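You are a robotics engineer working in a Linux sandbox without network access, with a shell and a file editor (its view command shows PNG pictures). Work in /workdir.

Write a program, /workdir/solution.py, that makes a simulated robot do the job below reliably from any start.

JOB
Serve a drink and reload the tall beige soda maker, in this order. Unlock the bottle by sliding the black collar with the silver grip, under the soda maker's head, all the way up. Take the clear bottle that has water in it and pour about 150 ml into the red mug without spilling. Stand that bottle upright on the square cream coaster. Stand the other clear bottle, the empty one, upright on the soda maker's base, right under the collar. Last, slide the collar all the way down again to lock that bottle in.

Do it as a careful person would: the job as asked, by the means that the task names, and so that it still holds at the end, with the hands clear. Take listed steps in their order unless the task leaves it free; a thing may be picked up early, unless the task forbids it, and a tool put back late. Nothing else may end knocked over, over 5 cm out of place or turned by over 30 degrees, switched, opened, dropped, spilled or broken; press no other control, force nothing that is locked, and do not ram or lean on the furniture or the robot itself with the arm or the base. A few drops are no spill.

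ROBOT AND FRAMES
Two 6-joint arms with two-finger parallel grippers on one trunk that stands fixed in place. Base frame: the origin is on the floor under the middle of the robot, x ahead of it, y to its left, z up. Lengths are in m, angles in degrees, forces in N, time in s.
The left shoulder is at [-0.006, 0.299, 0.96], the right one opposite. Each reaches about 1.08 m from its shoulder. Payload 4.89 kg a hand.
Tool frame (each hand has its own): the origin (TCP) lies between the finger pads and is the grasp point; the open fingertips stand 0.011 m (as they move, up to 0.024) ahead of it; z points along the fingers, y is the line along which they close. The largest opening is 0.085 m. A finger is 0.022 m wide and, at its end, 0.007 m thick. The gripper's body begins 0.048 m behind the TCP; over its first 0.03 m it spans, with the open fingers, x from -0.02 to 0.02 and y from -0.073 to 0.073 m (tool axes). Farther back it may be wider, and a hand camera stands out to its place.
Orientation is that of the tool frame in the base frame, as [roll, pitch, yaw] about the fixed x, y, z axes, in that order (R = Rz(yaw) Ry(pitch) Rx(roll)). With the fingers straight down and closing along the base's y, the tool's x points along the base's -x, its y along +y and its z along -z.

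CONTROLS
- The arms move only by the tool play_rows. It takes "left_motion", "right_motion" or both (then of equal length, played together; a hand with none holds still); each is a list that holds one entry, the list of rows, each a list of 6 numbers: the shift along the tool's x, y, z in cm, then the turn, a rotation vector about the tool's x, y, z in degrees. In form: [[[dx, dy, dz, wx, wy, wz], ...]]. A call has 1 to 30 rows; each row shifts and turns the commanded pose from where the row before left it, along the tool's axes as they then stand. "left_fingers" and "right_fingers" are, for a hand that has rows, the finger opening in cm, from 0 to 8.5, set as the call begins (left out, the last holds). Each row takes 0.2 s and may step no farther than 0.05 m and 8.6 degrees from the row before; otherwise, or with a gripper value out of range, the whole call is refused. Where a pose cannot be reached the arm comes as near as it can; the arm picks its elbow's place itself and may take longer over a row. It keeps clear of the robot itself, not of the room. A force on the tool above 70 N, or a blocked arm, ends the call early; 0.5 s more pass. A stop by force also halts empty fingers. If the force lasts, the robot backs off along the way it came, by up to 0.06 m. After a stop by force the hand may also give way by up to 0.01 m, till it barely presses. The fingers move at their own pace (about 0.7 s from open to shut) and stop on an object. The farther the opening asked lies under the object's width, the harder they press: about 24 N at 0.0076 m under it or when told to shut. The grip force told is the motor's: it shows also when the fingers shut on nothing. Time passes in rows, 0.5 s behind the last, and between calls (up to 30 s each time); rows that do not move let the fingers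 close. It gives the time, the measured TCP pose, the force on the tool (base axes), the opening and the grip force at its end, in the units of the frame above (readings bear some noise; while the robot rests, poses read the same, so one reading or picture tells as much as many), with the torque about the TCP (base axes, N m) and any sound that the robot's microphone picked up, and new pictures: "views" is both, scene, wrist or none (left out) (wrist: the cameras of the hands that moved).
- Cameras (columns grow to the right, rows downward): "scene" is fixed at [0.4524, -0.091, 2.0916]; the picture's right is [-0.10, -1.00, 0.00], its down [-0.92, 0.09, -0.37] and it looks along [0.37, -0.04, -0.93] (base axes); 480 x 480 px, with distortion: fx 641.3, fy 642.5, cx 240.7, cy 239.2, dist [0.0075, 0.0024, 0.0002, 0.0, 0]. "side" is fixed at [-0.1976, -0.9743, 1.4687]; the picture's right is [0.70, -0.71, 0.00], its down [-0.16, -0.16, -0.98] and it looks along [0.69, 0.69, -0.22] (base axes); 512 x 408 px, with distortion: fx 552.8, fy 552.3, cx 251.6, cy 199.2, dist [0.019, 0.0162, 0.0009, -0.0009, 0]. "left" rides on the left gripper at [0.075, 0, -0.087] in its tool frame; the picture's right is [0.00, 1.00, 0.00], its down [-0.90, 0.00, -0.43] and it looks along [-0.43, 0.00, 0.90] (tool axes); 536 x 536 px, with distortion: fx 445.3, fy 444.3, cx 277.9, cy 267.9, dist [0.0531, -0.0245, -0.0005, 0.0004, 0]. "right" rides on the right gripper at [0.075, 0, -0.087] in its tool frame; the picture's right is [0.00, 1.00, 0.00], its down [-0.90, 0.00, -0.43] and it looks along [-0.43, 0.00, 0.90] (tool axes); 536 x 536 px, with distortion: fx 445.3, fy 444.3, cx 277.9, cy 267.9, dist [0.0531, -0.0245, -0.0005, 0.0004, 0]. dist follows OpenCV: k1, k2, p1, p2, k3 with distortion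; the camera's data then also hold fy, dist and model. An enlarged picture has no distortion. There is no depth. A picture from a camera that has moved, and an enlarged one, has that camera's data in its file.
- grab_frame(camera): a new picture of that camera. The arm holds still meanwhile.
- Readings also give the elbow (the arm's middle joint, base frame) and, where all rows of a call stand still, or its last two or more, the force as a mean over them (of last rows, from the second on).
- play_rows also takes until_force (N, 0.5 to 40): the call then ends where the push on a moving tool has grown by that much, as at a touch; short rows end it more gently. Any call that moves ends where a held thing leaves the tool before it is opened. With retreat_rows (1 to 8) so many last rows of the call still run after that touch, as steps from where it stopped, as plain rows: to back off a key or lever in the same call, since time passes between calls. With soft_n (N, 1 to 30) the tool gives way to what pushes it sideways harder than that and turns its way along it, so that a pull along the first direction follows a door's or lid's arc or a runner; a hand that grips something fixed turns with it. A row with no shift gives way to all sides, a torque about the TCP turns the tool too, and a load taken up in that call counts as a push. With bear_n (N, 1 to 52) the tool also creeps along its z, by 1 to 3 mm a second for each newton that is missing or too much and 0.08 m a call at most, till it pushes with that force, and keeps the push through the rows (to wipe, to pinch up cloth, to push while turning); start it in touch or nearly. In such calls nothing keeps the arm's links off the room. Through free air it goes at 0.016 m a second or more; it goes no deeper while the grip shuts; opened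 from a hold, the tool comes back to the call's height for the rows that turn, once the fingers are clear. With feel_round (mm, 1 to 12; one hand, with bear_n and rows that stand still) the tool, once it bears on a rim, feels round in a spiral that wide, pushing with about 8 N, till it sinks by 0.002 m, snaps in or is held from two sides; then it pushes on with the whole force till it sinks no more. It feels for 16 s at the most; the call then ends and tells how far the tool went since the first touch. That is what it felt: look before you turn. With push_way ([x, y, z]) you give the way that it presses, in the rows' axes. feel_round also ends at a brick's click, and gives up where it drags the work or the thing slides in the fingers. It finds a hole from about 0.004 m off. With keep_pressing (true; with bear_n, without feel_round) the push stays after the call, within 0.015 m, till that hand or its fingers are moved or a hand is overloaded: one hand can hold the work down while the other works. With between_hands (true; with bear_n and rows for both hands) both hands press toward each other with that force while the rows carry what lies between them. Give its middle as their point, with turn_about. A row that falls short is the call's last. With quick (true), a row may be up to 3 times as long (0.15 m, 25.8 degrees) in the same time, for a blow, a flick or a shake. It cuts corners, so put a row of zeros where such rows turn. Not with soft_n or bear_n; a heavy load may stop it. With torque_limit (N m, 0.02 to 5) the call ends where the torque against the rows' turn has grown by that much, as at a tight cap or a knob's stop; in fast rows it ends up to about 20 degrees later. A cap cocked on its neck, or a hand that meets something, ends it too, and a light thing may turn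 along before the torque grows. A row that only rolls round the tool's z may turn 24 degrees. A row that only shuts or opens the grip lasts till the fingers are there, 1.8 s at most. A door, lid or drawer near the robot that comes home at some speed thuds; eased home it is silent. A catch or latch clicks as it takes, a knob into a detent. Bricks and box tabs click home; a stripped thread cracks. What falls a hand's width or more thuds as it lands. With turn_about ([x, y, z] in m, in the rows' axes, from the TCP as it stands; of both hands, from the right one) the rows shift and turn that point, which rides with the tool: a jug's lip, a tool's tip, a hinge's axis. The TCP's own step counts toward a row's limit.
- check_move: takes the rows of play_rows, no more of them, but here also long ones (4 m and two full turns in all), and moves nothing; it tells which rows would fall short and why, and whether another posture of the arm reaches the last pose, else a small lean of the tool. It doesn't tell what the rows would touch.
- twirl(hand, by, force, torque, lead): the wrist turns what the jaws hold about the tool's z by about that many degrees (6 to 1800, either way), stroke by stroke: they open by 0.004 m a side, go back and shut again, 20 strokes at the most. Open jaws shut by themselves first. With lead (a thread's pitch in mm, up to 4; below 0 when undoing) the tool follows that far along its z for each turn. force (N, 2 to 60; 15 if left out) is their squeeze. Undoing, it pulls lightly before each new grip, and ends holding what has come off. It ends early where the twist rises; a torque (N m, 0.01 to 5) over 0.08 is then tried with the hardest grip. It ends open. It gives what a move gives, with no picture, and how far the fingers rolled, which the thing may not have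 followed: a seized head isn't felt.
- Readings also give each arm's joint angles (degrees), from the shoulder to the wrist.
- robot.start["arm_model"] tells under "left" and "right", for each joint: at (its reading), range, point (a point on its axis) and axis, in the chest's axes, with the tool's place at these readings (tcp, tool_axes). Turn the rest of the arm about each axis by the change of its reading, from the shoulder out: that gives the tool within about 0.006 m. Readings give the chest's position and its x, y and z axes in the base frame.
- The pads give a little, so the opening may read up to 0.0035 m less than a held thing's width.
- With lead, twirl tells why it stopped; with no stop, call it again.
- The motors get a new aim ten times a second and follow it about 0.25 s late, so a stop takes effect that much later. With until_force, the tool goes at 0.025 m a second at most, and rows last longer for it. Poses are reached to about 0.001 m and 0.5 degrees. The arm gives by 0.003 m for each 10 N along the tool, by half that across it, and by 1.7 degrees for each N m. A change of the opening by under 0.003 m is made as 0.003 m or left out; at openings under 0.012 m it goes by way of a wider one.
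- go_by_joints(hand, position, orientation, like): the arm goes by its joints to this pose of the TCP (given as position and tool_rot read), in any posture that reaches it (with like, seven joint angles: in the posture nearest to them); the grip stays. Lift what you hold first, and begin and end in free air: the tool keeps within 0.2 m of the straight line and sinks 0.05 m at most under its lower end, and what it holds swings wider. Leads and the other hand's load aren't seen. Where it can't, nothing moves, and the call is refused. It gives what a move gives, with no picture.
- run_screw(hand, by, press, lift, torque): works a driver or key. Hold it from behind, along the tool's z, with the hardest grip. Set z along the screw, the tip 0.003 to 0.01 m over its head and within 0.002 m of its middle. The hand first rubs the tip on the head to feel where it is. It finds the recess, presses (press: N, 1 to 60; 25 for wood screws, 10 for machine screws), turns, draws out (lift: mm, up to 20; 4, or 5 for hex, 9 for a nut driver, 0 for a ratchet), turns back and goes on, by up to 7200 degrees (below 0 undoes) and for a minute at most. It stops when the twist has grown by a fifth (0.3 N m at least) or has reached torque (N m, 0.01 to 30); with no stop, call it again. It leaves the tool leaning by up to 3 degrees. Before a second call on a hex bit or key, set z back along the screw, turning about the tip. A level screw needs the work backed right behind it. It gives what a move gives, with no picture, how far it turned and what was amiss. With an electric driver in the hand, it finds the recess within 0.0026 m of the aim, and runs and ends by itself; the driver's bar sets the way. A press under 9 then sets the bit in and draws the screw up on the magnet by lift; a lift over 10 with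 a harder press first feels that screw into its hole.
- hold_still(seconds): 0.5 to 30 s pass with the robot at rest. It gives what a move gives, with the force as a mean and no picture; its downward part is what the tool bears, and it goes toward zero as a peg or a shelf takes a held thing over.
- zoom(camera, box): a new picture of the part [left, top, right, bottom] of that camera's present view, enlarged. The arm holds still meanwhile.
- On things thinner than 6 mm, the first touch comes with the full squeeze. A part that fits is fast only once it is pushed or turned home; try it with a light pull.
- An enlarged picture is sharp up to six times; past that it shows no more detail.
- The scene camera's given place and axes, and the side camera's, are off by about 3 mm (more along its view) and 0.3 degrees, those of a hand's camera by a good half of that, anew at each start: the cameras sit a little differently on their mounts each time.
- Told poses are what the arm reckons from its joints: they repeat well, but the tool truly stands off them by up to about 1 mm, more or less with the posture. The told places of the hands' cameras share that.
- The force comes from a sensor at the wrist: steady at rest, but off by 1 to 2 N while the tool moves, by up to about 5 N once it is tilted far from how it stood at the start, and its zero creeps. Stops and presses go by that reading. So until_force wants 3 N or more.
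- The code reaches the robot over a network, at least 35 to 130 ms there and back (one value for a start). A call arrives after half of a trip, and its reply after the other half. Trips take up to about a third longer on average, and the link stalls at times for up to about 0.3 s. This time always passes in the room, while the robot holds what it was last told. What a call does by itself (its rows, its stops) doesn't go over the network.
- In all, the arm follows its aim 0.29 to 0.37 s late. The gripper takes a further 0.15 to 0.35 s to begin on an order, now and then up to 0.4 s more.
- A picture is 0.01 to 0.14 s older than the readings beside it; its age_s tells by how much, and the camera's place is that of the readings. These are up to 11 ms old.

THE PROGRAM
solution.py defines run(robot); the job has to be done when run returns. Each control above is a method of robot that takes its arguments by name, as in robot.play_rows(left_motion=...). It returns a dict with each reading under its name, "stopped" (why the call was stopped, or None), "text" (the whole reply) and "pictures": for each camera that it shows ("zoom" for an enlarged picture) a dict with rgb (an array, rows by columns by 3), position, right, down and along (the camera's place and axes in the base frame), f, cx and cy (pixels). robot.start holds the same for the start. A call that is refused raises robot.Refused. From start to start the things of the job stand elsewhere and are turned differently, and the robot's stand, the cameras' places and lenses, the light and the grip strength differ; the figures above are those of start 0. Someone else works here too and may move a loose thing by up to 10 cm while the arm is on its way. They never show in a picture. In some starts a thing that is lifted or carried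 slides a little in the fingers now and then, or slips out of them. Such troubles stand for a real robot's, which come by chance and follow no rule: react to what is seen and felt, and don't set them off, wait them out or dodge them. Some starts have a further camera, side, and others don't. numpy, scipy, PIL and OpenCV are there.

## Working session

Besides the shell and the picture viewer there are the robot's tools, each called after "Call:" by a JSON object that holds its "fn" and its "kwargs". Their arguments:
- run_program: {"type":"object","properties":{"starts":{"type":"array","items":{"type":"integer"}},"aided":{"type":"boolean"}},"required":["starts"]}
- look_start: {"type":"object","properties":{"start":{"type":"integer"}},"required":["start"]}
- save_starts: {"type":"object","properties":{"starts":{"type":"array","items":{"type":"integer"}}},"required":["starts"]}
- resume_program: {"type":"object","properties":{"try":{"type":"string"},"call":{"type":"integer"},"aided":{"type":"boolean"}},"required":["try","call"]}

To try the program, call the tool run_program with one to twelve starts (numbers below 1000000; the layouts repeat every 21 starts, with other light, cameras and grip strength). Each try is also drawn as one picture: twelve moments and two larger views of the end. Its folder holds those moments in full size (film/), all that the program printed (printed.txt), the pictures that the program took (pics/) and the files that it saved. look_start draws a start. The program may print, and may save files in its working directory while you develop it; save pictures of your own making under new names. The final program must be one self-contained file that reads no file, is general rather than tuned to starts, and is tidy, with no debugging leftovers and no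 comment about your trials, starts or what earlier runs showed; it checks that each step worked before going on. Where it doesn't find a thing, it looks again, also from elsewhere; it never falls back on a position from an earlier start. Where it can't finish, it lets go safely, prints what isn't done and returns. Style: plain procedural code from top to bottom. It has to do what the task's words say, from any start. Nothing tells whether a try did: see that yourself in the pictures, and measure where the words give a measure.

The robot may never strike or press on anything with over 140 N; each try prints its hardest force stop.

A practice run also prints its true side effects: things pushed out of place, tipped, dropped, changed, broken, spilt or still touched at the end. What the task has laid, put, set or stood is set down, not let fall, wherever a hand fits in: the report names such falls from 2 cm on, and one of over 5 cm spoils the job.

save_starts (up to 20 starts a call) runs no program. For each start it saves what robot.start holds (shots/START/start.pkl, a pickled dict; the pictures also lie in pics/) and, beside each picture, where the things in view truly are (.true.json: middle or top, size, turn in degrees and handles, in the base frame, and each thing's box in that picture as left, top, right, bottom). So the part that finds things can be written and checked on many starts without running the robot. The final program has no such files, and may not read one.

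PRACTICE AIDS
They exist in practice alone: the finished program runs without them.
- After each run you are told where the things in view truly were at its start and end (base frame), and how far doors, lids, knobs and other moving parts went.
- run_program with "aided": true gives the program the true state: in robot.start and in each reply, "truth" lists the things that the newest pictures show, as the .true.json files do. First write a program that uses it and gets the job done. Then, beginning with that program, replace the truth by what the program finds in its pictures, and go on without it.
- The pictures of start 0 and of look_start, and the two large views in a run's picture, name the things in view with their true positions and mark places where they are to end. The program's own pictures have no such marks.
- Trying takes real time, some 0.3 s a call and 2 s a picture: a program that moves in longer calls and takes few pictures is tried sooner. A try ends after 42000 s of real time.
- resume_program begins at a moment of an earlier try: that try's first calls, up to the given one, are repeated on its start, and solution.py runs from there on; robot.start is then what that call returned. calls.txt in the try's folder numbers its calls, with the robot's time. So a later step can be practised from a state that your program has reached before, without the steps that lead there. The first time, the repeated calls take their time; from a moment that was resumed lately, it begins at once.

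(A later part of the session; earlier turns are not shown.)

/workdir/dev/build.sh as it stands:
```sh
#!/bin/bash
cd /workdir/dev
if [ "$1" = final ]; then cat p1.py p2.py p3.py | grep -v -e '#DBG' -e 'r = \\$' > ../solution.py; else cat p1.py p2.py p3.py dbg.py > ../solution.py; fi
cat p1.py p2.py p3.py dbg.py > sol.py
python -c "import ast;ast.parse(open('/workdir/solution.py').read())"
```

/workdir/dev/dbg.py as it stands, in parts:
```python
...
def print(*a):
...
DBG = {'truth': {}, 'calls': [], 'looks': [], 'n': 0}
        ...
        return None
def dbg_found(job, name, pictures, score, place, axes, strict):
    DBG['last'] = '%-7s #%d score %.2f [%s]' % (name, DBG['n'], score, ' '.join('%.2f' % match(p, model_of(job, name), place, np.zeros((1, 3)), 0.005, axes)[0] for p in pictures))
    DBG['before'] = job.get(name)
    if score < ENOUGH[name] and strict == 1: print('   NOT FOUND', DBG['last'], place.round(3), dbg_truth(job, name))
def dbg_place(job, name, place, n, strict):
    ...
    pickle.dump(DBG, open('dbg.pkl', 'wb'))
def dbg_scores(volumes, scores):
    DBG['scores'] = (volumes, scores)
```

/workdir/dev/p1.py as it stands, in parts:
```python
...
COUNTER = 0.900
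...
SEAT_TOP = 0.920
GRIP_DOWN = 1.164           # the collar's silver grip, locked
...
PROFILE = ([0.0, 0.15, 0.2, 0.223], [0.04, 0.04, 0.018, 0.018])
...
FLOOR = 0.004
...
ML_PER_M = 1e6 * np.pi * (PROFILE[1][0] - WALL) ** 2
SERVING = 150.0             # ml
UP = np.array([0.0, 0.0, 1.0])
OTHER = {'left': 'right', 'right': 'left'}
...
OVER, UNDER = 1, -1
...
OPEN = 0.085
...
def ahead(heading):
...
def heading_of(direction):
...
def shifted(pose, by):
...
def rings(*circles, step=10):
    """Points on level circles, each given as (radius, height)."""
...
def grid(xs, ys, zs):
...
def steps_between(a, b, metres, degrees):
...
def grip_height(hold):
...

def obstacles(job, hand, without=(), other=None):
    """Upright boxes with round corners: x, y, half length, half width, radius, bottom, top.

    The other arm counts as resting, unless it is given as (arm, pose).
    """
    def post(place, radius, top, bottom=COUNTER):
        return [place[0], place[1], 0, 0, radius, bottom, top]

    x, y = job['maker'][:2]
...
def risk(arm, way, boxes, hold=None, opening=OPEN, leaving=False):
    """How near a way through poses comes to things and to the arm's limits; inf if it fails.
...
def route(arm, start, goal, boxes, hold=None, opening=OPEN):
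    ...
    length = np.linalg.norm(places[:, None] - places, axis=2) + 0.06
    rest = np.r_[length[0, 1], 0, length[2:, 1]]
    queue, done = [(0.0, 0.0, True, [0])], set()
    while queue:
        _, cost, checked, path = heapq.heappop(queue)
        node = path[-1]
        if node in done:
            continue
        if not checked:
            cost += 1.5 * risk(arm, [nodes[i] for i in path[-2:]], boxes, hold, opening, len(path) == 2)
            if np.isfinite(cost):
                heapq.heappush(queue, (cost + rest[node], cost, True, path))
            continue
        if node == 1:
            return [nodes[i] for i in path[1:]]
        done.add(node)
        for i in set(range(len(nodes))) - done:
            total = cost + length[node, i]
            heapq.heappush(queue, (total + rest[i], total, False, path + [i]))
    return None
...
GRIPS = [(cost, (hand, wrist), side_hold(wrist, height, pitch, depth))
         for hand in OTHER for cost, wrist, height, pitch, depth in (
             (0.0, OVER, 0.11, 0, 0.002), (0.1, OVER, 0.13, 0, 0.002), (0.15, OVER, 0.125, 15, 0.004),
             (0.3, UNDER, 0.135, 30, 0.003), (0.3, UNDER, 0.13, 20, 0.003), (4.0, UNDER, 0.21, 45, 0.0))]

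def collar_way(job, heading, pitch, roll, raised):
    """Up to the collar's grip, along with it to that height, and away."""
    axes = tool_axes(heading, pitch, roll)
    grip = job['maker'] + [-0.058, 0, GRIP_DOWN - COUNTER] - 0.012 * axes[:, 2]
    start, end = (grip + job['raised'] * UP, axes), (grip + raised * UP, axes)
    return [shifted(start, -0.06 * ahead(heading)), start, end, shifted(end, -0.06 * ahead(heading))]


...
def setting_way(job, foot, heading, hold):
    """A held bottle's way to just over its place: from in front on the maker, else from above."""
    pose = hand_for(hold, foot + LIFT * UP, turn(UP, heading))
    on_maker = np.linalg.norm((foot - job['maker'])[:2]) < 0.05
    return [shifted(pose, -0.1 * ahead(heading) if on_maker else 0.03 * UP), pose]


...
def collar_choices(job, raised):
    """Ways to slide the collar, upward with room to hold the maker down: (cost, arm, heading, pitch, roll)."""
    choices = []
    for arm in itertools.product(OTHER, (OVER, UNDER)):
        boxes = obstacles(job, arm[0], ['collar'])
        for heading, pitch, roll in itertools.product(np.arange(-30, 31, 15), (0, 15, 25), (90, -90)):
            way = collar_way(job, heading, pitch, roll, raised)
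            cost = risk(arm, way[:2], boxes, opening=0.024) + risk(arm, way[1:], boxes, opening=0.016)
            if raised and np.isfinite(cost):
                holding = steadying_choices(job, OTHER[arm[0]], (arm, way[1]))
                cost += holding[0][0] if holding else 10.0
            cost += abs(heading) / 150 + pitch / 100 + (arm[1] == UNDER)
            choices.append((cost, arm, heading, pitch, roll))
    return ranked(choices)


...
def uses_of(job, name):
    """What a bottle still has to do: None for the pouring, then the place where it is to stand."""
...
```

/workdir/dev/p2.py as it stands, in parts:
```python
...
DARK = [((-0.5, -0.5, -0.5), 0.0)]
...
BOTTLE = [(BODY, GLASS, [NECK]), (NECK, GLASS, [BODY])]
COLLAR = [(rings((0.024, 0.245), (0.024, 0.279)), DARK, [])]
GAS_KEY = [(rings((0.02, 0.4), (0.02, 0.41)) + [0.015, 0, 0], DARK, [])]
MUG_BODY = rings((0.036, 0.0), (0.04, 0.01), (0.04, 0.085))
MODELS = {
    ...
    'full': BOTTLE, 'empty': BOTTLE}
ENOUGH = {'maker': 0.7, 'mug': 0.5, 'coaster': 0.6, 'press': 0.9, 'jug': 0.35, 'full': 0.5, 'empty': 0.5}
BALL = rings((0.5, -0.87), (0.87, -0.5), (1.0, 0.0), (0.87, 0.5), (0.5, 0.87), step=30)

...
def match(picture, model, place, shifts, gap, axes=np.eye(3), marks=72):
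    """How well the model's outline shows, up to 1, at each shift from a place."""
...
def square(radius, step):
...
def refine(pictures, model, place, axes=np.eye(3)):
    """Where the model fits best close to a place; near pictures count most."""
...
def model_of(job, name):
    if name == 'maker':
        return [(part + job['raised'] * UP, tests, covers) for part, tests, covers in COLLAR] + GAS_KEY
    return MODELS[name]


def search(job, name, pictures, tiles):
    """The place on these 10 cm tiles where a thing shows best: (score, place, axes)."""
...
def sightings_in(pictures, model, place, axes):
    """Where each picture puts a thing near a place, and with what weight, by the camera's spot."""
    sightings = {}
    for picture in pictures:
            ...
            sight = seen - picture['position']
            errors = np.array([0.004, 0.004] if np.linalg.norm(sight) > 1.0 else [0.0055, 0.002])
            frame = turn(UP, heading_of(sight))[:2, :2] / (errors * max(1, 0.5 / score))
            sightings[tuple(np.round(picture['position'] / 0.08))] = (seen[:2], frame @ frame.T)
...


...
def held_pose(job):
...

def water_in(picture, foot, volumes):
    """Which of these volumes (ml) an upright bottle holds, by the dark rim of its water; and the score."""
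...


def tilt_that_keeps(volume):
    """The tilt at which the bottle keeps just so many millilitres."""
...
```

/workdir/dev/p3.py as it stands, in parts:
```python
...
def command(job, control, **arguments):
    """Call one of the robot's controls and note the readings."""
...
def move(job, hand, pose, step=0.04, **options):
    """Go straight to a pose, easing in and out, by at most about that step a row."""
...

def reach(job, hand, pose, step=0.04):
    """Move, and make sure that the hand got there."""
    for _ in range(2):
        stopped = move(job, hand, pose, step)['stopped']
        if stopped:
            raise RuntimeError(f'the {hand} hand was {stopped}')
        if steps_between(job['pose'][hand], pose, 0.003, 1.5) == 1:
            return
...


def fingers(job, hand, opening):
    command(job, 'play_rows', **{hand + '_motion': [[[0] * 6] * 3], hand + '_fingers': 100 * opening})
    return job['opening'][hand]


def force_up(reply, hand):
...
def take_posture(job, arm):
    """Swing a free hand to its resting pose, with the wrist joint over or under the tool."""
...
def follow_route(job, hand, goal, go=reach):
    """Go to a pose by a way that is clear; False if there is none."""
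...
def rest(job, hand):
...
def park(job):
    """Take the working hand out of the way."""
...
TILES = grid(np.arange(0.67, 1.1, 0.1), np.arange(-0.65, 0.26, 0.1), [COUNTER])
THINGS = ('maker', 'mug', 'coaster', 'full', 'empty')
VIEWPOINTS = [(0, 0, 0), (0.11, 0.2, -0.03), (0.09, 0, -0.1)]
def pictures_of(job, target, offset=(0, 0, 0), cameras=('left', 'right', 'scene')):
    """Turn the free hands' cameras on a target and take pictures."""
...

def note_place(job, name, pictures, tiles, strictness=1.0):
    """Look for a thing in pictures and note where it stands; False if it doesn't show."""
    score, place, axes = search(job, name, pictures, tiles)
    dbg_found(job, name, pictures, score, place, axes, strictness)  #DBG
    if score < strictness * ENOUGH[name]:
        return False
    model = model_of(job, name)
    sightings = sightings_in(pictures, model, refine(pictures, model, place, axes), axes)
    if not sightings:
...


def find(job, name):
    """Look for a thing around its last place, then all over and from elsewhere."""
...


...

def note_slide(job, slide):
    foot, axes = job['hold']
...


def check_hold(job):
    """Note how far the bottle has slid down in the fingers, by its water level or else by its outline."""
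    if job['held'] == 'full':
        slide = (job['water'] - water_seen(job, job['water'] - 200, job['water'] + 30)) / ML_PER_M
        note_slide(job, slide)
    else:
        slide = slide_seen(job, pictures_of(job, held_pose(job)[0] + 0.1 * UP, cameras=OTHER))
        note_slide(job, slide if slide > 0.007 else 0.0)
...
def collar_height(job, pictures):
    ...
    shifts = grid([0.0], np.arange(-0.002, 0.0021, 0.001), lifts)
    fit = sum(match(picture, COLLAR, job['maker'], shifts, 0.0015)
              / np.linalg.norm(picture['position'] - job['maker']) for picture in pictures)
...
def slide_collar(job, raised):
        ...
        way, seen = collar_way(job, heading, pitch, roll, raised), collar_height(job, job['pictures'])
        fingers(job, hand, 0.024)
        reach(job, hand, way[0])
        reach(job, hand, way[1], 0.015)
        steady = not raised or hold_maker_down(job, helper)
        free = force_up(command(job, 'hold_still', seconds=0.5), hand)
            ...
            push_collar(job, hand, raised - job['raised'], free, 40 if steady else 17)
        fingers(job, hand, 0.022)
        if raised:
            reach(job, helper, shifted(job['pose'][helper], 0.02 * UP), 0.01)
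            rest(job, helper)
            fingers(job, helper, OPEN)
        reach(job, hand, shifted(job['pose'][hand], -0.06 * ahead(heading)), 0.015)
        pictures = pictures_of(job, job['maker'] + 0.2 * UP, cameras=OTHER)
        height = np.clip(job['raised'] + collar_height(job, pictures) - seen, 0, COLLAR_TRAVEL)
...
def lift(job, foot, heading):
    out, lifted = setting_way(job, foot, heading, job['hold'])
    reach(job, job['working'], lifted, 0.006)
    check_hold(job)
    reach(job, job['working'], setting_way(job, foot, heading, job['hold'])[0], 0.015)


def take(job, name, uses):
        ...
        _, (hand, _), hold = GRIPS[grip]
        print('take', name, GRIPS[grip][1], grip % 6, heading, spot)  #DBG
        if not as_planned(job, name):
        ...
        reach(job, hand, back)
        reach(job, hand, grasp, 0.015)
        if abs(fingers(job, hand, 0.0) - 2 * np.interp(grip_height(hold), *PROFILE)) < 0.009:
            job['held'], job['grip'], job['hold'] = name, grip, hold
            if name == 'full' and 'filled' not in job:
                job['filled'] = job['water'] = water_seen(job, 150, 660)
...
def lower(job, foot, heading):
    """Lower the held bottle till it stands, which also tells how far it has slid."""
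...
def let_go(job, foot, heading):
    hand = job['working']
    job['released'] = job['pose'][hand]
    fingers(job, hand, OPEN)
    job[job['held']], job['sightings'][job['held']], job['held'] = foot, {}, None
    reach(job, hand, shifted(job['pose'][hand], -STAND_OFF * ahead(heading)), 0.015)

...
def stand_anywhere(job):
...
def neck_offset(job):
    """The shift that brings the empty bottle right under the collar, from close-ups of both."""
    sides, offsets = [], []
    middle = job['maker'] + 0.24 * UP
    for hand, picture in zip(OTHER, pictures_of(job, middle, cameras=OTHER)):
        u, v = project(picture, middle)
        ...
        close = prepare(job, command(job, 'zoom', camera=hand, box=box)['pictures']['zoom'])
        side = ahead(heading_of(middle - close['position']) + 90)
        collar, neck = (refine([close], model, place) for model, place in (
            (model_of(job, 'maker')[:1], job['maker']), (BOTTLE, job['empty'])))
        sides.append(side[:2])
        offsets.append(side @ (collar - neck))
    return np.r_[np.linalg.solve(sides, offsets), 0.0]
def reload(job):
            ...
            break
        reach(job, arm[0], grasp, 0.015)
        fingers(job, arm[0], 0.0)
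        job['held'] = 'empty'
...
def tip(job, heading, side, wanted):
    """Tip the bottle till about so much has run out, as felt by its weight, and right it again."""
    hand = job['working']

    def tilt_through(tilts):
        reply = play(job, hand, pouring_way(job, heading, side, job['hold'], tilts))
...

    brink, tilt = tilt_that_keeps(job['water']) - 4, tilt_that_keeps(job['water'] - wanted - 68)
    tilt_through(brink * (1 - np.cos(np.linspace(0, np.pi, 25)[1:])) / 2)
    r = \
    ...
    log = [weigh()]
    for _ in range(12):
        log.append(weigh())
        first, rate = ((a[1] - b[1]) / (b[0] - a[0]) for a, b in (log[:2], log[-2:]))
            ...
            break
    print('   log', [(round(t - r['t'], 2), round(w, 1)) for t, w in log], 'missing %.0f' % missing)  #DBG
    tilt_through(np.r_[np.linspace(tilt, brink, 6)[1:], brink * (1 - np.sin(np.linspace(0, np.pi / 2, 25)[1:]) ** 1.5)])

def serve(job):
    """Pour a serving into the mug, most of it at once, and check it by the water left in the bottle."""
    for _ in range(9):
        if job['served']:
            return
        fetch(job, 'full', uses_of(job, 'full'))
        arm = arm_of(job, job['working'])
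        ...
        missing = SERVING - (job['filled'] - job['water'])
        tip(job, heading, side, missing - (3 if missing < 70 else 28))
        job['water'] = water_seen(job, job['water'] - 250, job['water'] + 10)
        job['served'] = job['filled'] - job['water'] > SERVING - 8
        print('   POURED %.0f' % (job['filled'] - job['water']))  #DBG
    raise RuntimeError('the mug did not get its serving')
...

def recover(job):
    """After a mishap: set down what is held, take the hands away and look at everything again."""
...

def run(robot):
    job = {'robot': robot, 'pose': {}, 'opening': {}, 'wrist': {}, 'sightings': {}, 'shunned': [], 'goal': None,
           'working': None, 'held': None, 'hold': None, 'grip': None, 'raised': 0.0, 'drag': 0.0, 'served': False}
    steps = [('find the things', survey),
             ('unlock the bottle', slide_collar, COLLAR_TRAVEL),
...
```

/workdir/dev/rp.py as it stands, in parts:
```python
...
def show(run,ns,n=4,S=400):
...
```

```bash
cd /workdir/dev; mkdir -p old2; cp p1.py p2.py p3.py dbg.py old2/; python - <<'E'
def sub(f,pairs):
    s=open(f).read()
    for a,b in pairs:
        assert s.count(a)==1,(f,a,s.count(a))
        s=s.replace(a,b)
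    open(f,'w').write(s)
def between(f,start,end,new):
    s=open(f).read(); i=s.index(start); j=s.index(end,i); open(f,'w').write(s[:i]+new+s[j:])

sub('p1.py',[
("""             (0.3, UNDER, 0.135, 30, 0.003), (0.3, UNDER, 0.13, 20, 0.003), (4.0, UNDER, 0.21, 45, 0.0))]""",
 """             (0.2, UNDER, 0.115, 30, 0.003), (0.4, UNDER, 0.135, 30, 0.003), (0.4, UNDER, 0.13, 20, 0.003),
             (4.0, UNDER, 0.21, 45, 0.0))]"""),
("""    grip = job['maker'] + [-0.058, 0, GRIP_DOWN - COUNTER] - 0.012 * axes[:, 2]
""","""    grip = job['maker'] + [-0.058, 0, GRIP_DOWN - COUNTER - 0.001] - 0.012 * axes[:, 2]
"""),
("risk(arm, way[:2], boxes, opening=0.024)","risk(arm, way[:2], boxes, opening=0.022)"),
("""def obstacles(job, hand, without=(), other=None):""",
'''def ground_under(job, place):
    """The point under a place, on the maker's base or else on the counter."""
    x, y, _ = place - job['maker']
    return np.r_[place[:2], SEAT_TOP if -0.07 < x < 0.16 and abs(y) < 0.06 else COUNTER]


def obstacles(job, hand, without=(), other=None):'''),
("""    on_maker = np.linalg.norm((foot - job['maker'])[:2]) < 0.05
""","""    on_maker = ground_under(job, foot)[2] == SEAT_TOP
"""),
])

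sub('p2.py',[
("""COLLAR = [(rings((0.024, 0.245), (0.024, 0.279)), DARK, [])]
GAS_KEY = [(rings((0.02, 0.4), (0.02, 0.41)) + [0.015, 0, 0], DARK, [])]
""","""RIM = rings((0.037, 0.0), step=4)
SURFACE = [(RIM, [(weights, 0.0)], []) for weights in ((-2.0, -2.0, -2.0), (-8.0, 0.0, 8.0), (-8.0, 0.0, 8.0))]
COLLAR = rings((0.024, 0.245), (0.024, 0.279))
GAS_KEY = rings((0.02, 0.4), (0.02, 0.41)) + [0.015, 0, 0]
HEAD = grid([-0.043, 0.15], [-0.046, 0.046], [0.332, 0.4])
HEAD_FRONT = grid([-0.043], [-0.15, 0.15], [0.332, 0.4])
"""),
("""ENOUGH = {'maker': 0.7, 'mug': 0.5, 'coaster': 0.6, 'press': 0.9, 'jug': 0.35, 'full': 0.5, 'empty': 0.5}
""","""# The score that confirms a thing in its last place; a new place needs half as much again.
ENOUGH = {'maker': 0.7, 'mug': 0.55, 'coaster': 0.6, 'press': 0.6, 'jug': 0.25, 'full': 0.45, 'empty': 0.45}
"""),
("""        return [(part + job['raised'] * UP, tests, covers) for part, tests, covers in COLLAR] + GAS_KEY
""","""        return [(COLLAR + job['raised'] * UP, DARK, [HEAD]), (GAS_KEY, DARK, [HEAD_FRONT])]
"""),
("""            errors = np.array([0.004, 0.004] if np.linalg.norm(sight) > 1.0 else [0.0055, 0.002])
""","""            distance = np.linalg.norm(sight)
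            errors = np.array([0.004, 0.004] if distance > 1.0 else [0.007, 0.001 + 0.002 * distance])
"""),
])
between('p2.py','def water_in(','def tilt_that_keeps','''def water_in(picture, foot, axes, least, most):
    """How much water (ml) an upright bottle holds, by the rim of its surface: (score, volume).

    The rim's size in the picture also tells how deep the bottle sits in the hand.
    """
    shifts = grid(np.arange(-0.01, 0.0111, 0.001), np.arange(-0.004, 0.0041, 0.001), np.arange(0, 0.0099, 0.0005))
    fits = []
    for level in np.arange(FLOOR + max(least, 100) / ML_PER_M, FLOOR + most / ML_PER_M, 0.01):
        scores = match(picture, SURFACE, foot + level * UP, shifts @ axes.T, 0.0003, marks=120)
        scores -= 100 * shifts[:, 0] ** 2
        fits.append((scores.max(), (level + shifts[scores.argmax(), 2] - FLOOR) * ML_PER_M))
    return max(fits)


''')

sub('p3.py',[
('''def reach(job, hand, pose, step=0.04):
    """Move, and make sure that the hand got there."""
    for _ in range(2):
        stopped = move(job, hand, pose, step)['stopped']
        if stopped:
            raise RuntimeError(f'the {hand} hand was {stopped}')
''','''def reach(job, hand, pose, step=0.04, **options):
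    """Move, and make sure that the hand got there."""
    for _ in range(2):
        stopped = move(job, hand, pose, step, **options)['stopped']
        if stopped:
            raise RuntimeError(f'the {hand} hand was {stopped}')
'''),
('''def fingers(job, hand, opening):
    command(job, 'play_rows', **{hand + '_motion': [[[0] * 6] * 3], hand + '_fingers': 100 * opening})
    return job['opening'][hand]
''','''def creep(job, hand, pose):
    """Go slowly where it is tight; a touch ends the move."""
    reach(job, hand, pose, 0.015, until_force=6)


def fingers(job, hand, opening):
    for _ in range(2):
        reply = command(job, 'play_rows', **{hand + '_motion': [[[0] * 6] * 3], hand + '_fingers': 100 * opening})
        if not reply['stopped']:
            break
    return job['opening'][hand]
'''),
('''def note_place(job, name, pictures, tiles, strictness=1.0):
    """Look for a thing in pictures and note where it stands; False if it doesn't show."""
    score, place, axes = search(job, name, pictures, tiles)
    dbg_found(job, name, pictures, score, place, axes, strictness)  #DBG
    if score < strictness * ENOUGH[name]:
        return False
''','''def note_place(job, name, pictures, tiles, strictness=1.0):
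    """Look for a thing in pictures and note where it stands; False if it doesn't show."""
    score, place, axes = search(job, name, pictures, tiles)
    moved = np.linalg.norm(place - job.get(name, np.inf)) > 0.015
    dbg_found(job, name, pictures, score, place, axes, strictness, moved)  #DBG
    if score < max(strictness, 1.5 * moved) * ENOUGH[name]:
        return False
'''),
])
between('p3.py','def find(job','def note_slide','''def look_around(job, name, target, areas):
    """Look for a thing on these sets of tiles, from one viewpoint after another; whether it showed."""
    views = (pictures_of(job, target, offset) for offset in VIEWPOINTS)
    found = any(note_place(job, name, pictures, tiles) for pictures in views for tiles in areas)
    for hand in OTHER.keys() - {job['working']}:
        rest(job, hand)
    return found


def draw_back(job, hand):
    """Take a hand up and to its own side, where it hides less."""
    for shift in np.array([(-0.08, 0.14, 0.1), (-0.14, 0.07, 0.15), (-0.14, 0, 0.1), (0, 0.14, 0.15), (-0.1, 0, 0)]):
        if follow_route(job, hand, shifted(job['pose'][hand], shift * [1, 1 if hand == 'left' else -1, 1])):
            return


def find(job, name):
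    """Look for a thing around its last place; then with the hand drawn back, all over and from elsewhere."""
    target, areas = np.array([0.85, -0.1, COUNTER]), [TILES]
    if name in job:
        target, areas = job[name] + (0.2 if name == 'maker' else 0.05) * UP, [job[name] + square(0.1, 0.1), TILES]
        if note_place(job, name, pictures_of(job, target), areas[0]):
            return
    if job['working']:
        draw_back(job, job['working'])
    if not look_around(job, name, target, areas):
        raise RuntimeError(f'the {name}{" bottle" * (name in ("full", "empty"))} was not found')


def as_planned(job, name):
    """Find a thing again, and any other that shows; whether all are still in their places, and the hand too."""
    places = {thing: job[thing] for thing in THINGS if thing != job['held']}
    hand, pose = job['working'], job['pose'][job['working']]
    find(job, name)
    for thing in places.keys() - {name}:
        note_place(job, thing, job['pictures'], places[thing] + square(0.1, 0.1), strictness=2.0)
    return (all(np.linalg.norm(job[thing] - place) < 0.012 for thing, place in places.items())
            and (steps_between(job['pose'][hand], pose, 0.01, 3) == 1 or follow_route(job, hand, pose)))


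def survey(job):
    """Find everything on the counter."""
    for hand in OTHER:
        take_posture(job, (hand, UNDER))
    beside = {'press': TILES[TILES[:, 0] > 0.9], 'jug': TILES[(TILES[:, 0] < 0.9) & (TILES[:, 1] < -0.4)]}
    areas = dict.fromkeys(('maker', 'mug', 'coaster', 'empty'), TILES) | beside
    pictures = pictures_of(job, None)
    for name in [name for name, tiles in areas.items() if not note_place(job, name, pictures, tiles)]:
        if name in beside:
            look_around(job, name, beside[name].mean(0), [beside[name]])
        else:
            find(job, name)
    job['full'], job['sightings']['full'] = uses_of(job, 'empty')[0], job['sightings']['maker']


def sees_water(job):
    """Whether the full bottle is in a sound grip, with the hand's camera looking down on the water."""
    return job['held'] == 'full' and job['grip'] is not None and job['wrist'][job['working']] == OVER


def water_seen(job, least, most):
    """The millilitres in the gripped bottle, by the camera of the hand that grips it."""
    for _ in range(3):
        picture, = pictures_of(job, None, cameras=[job['working']])
        score, volume = water_in(picture, *held_pose(job), least, most)
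        print('   water %.0f score %.2f' % (volume, score), '#%d' % DBG['n'])  #DBG
        if score > 0.13:
            return volume
    raise RuntimeError('the water level does not show')


''')
sub('p3.py',[
("""    if job['held'] == 'full':
        slide = (job['water']""","""    if sees_water(job):
        slide = (job['water']"""),
("""    fit = sum(match(picture, COLLAR, job['maker'], shifts, 0.0015)""","""    fit = sum(match(picture, [(COLLAR, DARK, [])], job['maker'], shifts, 0.0015)"""),
("""        fingers(job, hand, 0.024)
        reach(job, hand, way[0])
        reach(job, hand, way[1], 0.015)
""","""        fingers(job, hand, 0.022)
        reach(job, hand, way[0])
        if move(job, hand, way[1], 0.015, until_force=4)['stopped']:
            reach(job, hand, shifted(job['pose'][hand], -0.004 * ahead(heading)))
"""),
("""        reach(job, hand, shifted(job['pose'][hand], -0.06 * ahead(heading)), 0.015)
        pictures""","""        creep(job, hand, shifted(job['pose'][hand], -0.06 * ahead(heading)))
        pictures"""),
("""    out, lifted = setting_way(job, foot, heading, job['hold'])
    reach(job, job['working'], lifted, 0.006)
    check_hold(job)
    reach(job, job['working'], setting_way(job, foot, heading, job['hold'])[0], 0.015)
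""","""    reach(job, job['working'], setting_way(job, foot, heading, job['hold'])[1], 0.006)
    dbg_weigh(job, 'lifted')  #DBG
    check_hold(job)
    creep(job, job['working'], setting_way(job, foot, heading, job['hold'])[0])
"""),
("""        print('take', name, GRIPS[grip][1], grip % 6, heading, spot)  #DBG""","""        print('take', name, GRIPS[grip][1], grip % 7, heading, spot)  #DBG"""),
("""        reach(job, hand, grasp, 0.015)
        if abs(fingers""","""        creep(job, hand, grasp)
        dbg_weigh(job, 'before')  #DBG
        if abs(fingers"""),
("""            if name == 'full' and 'filled' not in job:""","""            if sees_water(job) and 'filled' not in job:"""),
("""    job['released'] = job['pose'][hand]
    fingers(job, hand, OPEN)
""","""    job['released'] = job['pose'][hand]
    fingers(job, hand, OPEN)
    dbg_weigh(job, 'after')  #DBG
"""),
("""    check_hold(job)
    foot = uses_of(job, name)[-1] if base else spot
    for pose in setting_way(job, foot, heading, job['hold']):
        reach(job, hand, pose, 0.015)
    lower(job, foot, heading)
    if name == 'full':
""","""    if job['grip'] is not None:
        check_hold(job)
    foot = uses_of(job, name)[-1] if base else spot
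    for pose in setting_way(job, foot, heading, job['hold']):
        creep(job, hand, pose)
    dbg_weigh(job, 'hover')  #DBG
    lower(job, foot, heading)
    if sees_water(job):
"""),
("""        side = ahead(heading_of(middle - close['position']) + 90)
        collar, neck = (refine([close], model, place) for model, place in (
            (model_of(job, 'maker')[:1], job['maker']), (BOTTLE, job['empty'])))
""","""        side = ahead(heading_of(middle - close['position']) + 90)
        shifts = np.outer(np.arange(-0.012, 0.0121, 0.0003), side)
        collar, neck = (place + shifts[match(close, model, place, shifts, 0.001, marks=200).argmax()]
                        for model, place in ((collar_sides, job['maker']), (BOTTLE, job['empty'])))
"""),
("""    sides, offsets = [], []
""","""    sides, offsets = [], []
    collar_sides = [(COLLAR + job['raised'] * UP, DARK, [HEAD, rings((0.021, 0.0), (0.021, 0.5))])]
"""),
("""        reach(job, arm[0], grasp, 0.015)
        fingers(job, arm[0], 0.0)""","""        creep(job, arm[0], grasp)
        fingers(job, arm[0], 0.0)"""),
("""    brink, tilt = tilt_that_keeps(job['water']) - 4, tilt_that_keeps(job['water'] - wanted - 68)
""","""    brink, tilt = tilt_that_keeps(job['water']) - 4, min(tilt_that_keeps(job['water'] - wanted - job['lag']), 96)
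"""),
("""    for _ in range(12):
        log.append""","""    for _ in range(9):
        log.append"""),
("""            break
    print('   log'""","""            break
    else:
        job['lag'] += min(missing, 30)
    print('   log'"""),
('''    """Tip the bottle till about so much has run out, as felt by its weight, and right it again."""''',
'''    """Tip the bottle till about so much has run out, as felt by its weight, and right it again.

    Water only runs well while some of it, the lag, stands above the lip.
    """'''),
("""    for _ in range(9):
        if job['served']:
            return
        fetch""","""    checked = False
    for _ in range(10):
        if job['served']:
            return
        fetch"""),
("""        check_hold(job)
        reach(job, arm[0], pouring_way""","""        if not checked:
            check_hold(job)
        checked = True
        reach(job, arm[0], pouring_way"""),
("missing - (3 if missing < 70 else 28)","missing - (5 if missing < 70 else 28)"),
("> SERVING - 8\n","> SERVING - 10\n"),
("'drag': 0.0, 'served': False}","'drag': 0.0,\n           'lag': 75.0, 'served': False}"),
])
between('p3.py','def recover(job','def run(robot','''def set_down(job):
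    """Set down a bottle that may have slipped: to its neck, onto the counter or out of the fingers."""
    command(job, 'hold_still', seconds=1.0)
    radius, height = job['opening'][job['working']] / 2, grip_height(job['hold'])
    if radius < np.interp(height, *PROFILE) - 0.0045:
        note_slide(job, np.interp(radius, [0.018, 0.04], [0.205, 0.15]) - height)
        job['grip'] = None
    foot, axes = held_pose(job)
    ground, heading = ground_under(job, foot), heading_of(axes[:, 0])
    print('   !! set down', radius, height, (foot - ground).round(3))  #DBG
    if radius > 0.012 and foot[2] > ground[2] + 0.012:
        return stand_anywhere(job)
    if radius > 0.012:
        lower(job, ground, heading)
    name = job['held']
    let_go(job, ground, heading)
    find(job, name)


def recover(job):
    """After a mishap: set down what is held, or let go of what is pinched, and take the hands away."""
    hand = job['working']
    if job['held']:
        set_down(job)
    elif hand:
        fingers(job, hand, min(job['opening'][hand] + 0.012, OPEN))
        place, axes = job['pose'][hand]
        move(job, hand, (place - 0.06 * ahead(heading_of(axes[:, 2])), axes), 0.015, until_force=6)
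    park(job)
    for hand in job['wrist']:
        rest(job, hand)


def succeeds(job, step, *arguments):
    try:
        step(job, *arguments)
        return True
    except (RuntimeError, job['robot'].Refused) as trouble:
        print(f'Trouble: {trouble}.')
        return False


def attempt(job, step, arguments):
    """Do a step, afresh if it goes wrong; whether it is done."""
    for _ in range(4):
        if succeeds(job, step, *arguments):
            return True
        if not any(succeeds(job, recover) for _ in range(3)):
            break
    return False


''')
sub('dbg.py',[
("def dbg_found(job, name, pictures, score, place, axes, strict):","def dbg_found(job, name, pictures, score, place, axes, strict, moved):"),
("if score < ENOUGH[name] and strict == 1:","if score < max(1, 1.5 * moved) * ENOUGH[name] and strict == 1:"),
("""def dbg_scores(volumes, scores):
    DBG['scores'] = (volumes, scores)""","""def dbg_weigh(job, label):
    r = command(job, 'hold_still', seconds=0.5)
    print('   weigh', label, job['held'], r['t'], round(-force_up(r, job['working']) / 0.00981))"""),
])
E
./build.sh; grep -n "dbg_scores" p*.py; python tplan.py 0 2>&1 | tail -15 & python tplan.py 1 2>&1 | tail -15; wait
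```

```text
1  col rO15/0/-90 1.3[1] st -60/42/+0.05 0.6[2] | f lO G0 -15 0.6[1] pour -82/-1 0.9[3] set 0 0.3[2][1] | e rO G1 22 0.2[1] set 45 1.2[1][2] col lO-30/0/-90 1.3[1] 10s
3  col rU15/15/-90 2.7[1] st -60/42/+0.05 0.5[2] | f lO G0 -22 1.1[1] pour -60/-1 0.6[3] set 0 0.3[2][1] | e lU G3 -90 1.4[2] set -45 1.1[1][1] col lO-30/0/-90 1.8[1] 11s
5  col rO15/0/90 1.3[1] st -60/42/+0.05 0.5[2] | f lO G0 -15 0.6[1] pour -67/-1 0.6[2] set 0 0.3[2][1] | e rO G1 0 0.2[1] set 22 0.7[1][1] col lO15/0/90 1.0[1] 11s
7  col rU0/15/90 2.6[1] st -60/42/+0.05 0.6[2] | f lO G0 -37 1.4[1] pour -7/-1 0.5[3] set 0 0.3[3][1] | e rU G4 60 0.4[1] set 30 0.8[1][1] col rO15/0/90 1.1[1] 11s
9  col rO0/0/-90 1.4[1] st -75/42/+0.05 0.7[2] | f lO G0 -30 1.1[1] pour -67/-1 0.6[2] set 0 0.3[2][1] | e rU G4 75 0.5[1] set 7 0.7[1][1] col rO15/0/90 1.0[1] 10s
11  col lO-30/0/-90 1.7[1] st 30/42/-0.04 0.8[1] | f lO G0 0 0.6[1] pour -30/-1 0.5[3] set 0 0.3[2][1] | e lU G5 -45 1.5[2] set -22 0.7[2][1] col lO-15/0/-90 1.0[1] 11s
13  col lO-30/0/-90 1.6[1] st 30/42/-0.04 0.7[1] | f lO G0 0 0.6[1] pour 0/1 0.5[2] set 0 0.3[1][1] | e rU G4 -22 0.3[1] set 45 1.7[1][1] col lO15/0/90 1.8[1] 9s
15  col rU30/15/-90 2.6[1] st -45/42/+0.05 0.5[2] | f lO G0 -7 0.6[1] pour 0/-1 0.6[3] set 0 0.4[3][1] | e rO G1 30 0.3[1] SPOT[ 0.75 -0.18] 0 0.2[1][1] | e lO G0 -7 0.2[1] set -30 0.7[3][2] col lO-30/0/-90 1.1[1] 22s
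17  col rO15/0/-90 1.3[1] st -60/42/+0.05 0.6[2] | f lO G0 -15 0.7[1] pour -75/-1 0.7[3] set 0 0.4[2][1] | e rU G4 7 0.4[1] set 52 1.9[1][2] col rO30/0/90 1.6[1] 12s
19  col rO15/0/90 1.3[1] st -60/42/+0.05 0.6[2] | f lO G0 -22 0.9[1] pour -15/1 0.9[1] set 0 0.4[1][1] | e rU G4 -15 1.1[1] set 45 1.2[1][1] col rO15/0/90 1.2[1] 10s
0  col rO15/0/90 1.3[1] st -45/42/+0.05 0.6[2] | f lO G0 -22 0.8[1] pour -22/1 0.7[1] set 0 0.3[2][1] | e rU G4 -15 1.2[1] set 15 0.6[1][1] col rO15/0/-90 1.0[1] 6s
2  col rO0/0/90 1.2[1] st -60/42/+0.05 0.6[2] | f lO G0 -15 0.7[1] pour -60/-1 0.5[3] set 0 0.3[2][1] | e rO G2 22 0.3[1] set 37 1.1[1][1] col rO15/0/90 1.1[1] 10s
4  col lO-15/0/-90 1.8[1] st 60/42/-0.05 1.1[1] | f lO G0 -15 0.7[1] pour 0/1 0.5[1] set 0 0.3[1][1] | e rU G4 0 0.8[1] set 45 1.8[1][2] col lO-30/0/-90 2.4[1] 10s
6  col rU15/0/90 2.4[1] st -60/42/+0.05 0.5[2] | f lO G0 -7 0.6[1] pour 0/-1 0.6[3] set 0 0.3[3][1] | e rU G5 15 0.2[1] set 30 1.4[1][1] col lO15/0/90 1.3[1] 11s
8  col rO15/0/90 1.2[1] st -60/42/+0.05 0.5[2] | f rO G1 7 0.7[1] pour 22/1 0.5[1] set 0 0.3[1][1] | e rO G1 0 0.3[1] set 30 0.9[1][2] col rO30/0/90 1.1[1] 10s
10  col lO-15/0/-90 1.4[1] st 45/42/-0.05 0.7[2] | f lO G0 -15 0.7[1] SPOT[ 0.75 -0.04] 0 0.2[1][1] | f rO G1 0 0.2[1] pour 0/1 0.5[1] set 7 0.3[1][1] | e rU G4 0 0.9[1] set 22 0.7[1][1] col lO0/0/90 0.9[1] 14s
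12  col rU0/15/90 2.5[1] st -60/42/+0.05 0.5[2] | f lO G0 -37 1.2[1] SPOT[ 0.69 -0.04] -7 0.2[2][1] | f rO G1 0 0.2[1] pour 22/1 0.6[1] set 7 0.3[2][1] | e rU G4 0 0.3[1] set 7 0.6[1][1] col rO15/0/90 1.2[1] 13s
14  col rU15/15/-90 2.9[1] st -60/42/+0.05 0.5[2] | f lO G0 -30 0.8[1] pour -52/-1 0.6[3] set 0 0.3[2][1] | e lU G3 -82 0.6[2] set -15 0.6[1][1] col lO0/0/-90 1.0[1] 14s
16  col rO15/0/90 1.2[1] st -45/42/+0.05 0.5[2] | f lO G0 -7 0.6[1] pour -60/-1 0.5[2] set -30 0.4[3][1] | e lU G5 -60 1.1[2] set -22 0.7[1][1] col lO0/0/-90 1.0[1] 12s
18  col rO15/0/90 1.2[1] st -45/42/+0.05 0.5[2] ASIDE[0.69 0.12] | f rO G1 30 0.8[1] pour 30/1 0.4[1] set 0 0.3[1][1] | e lO G0 0 0.2[1] set -15 0.6[1][1] col lO0/0/-90 0.9[1] 22s
20  col rO0/0/90 1.2[1] st -60/42/+0.05 0.6[2] | f rO G1 -7 1.2[1] pour 0/1 0.5[2] set 0 0.3[1][1] | e lO G0 -60 0.4[2] set -15 0.6[1][1] col lO0/0/-90 0.9[1] 9s
```

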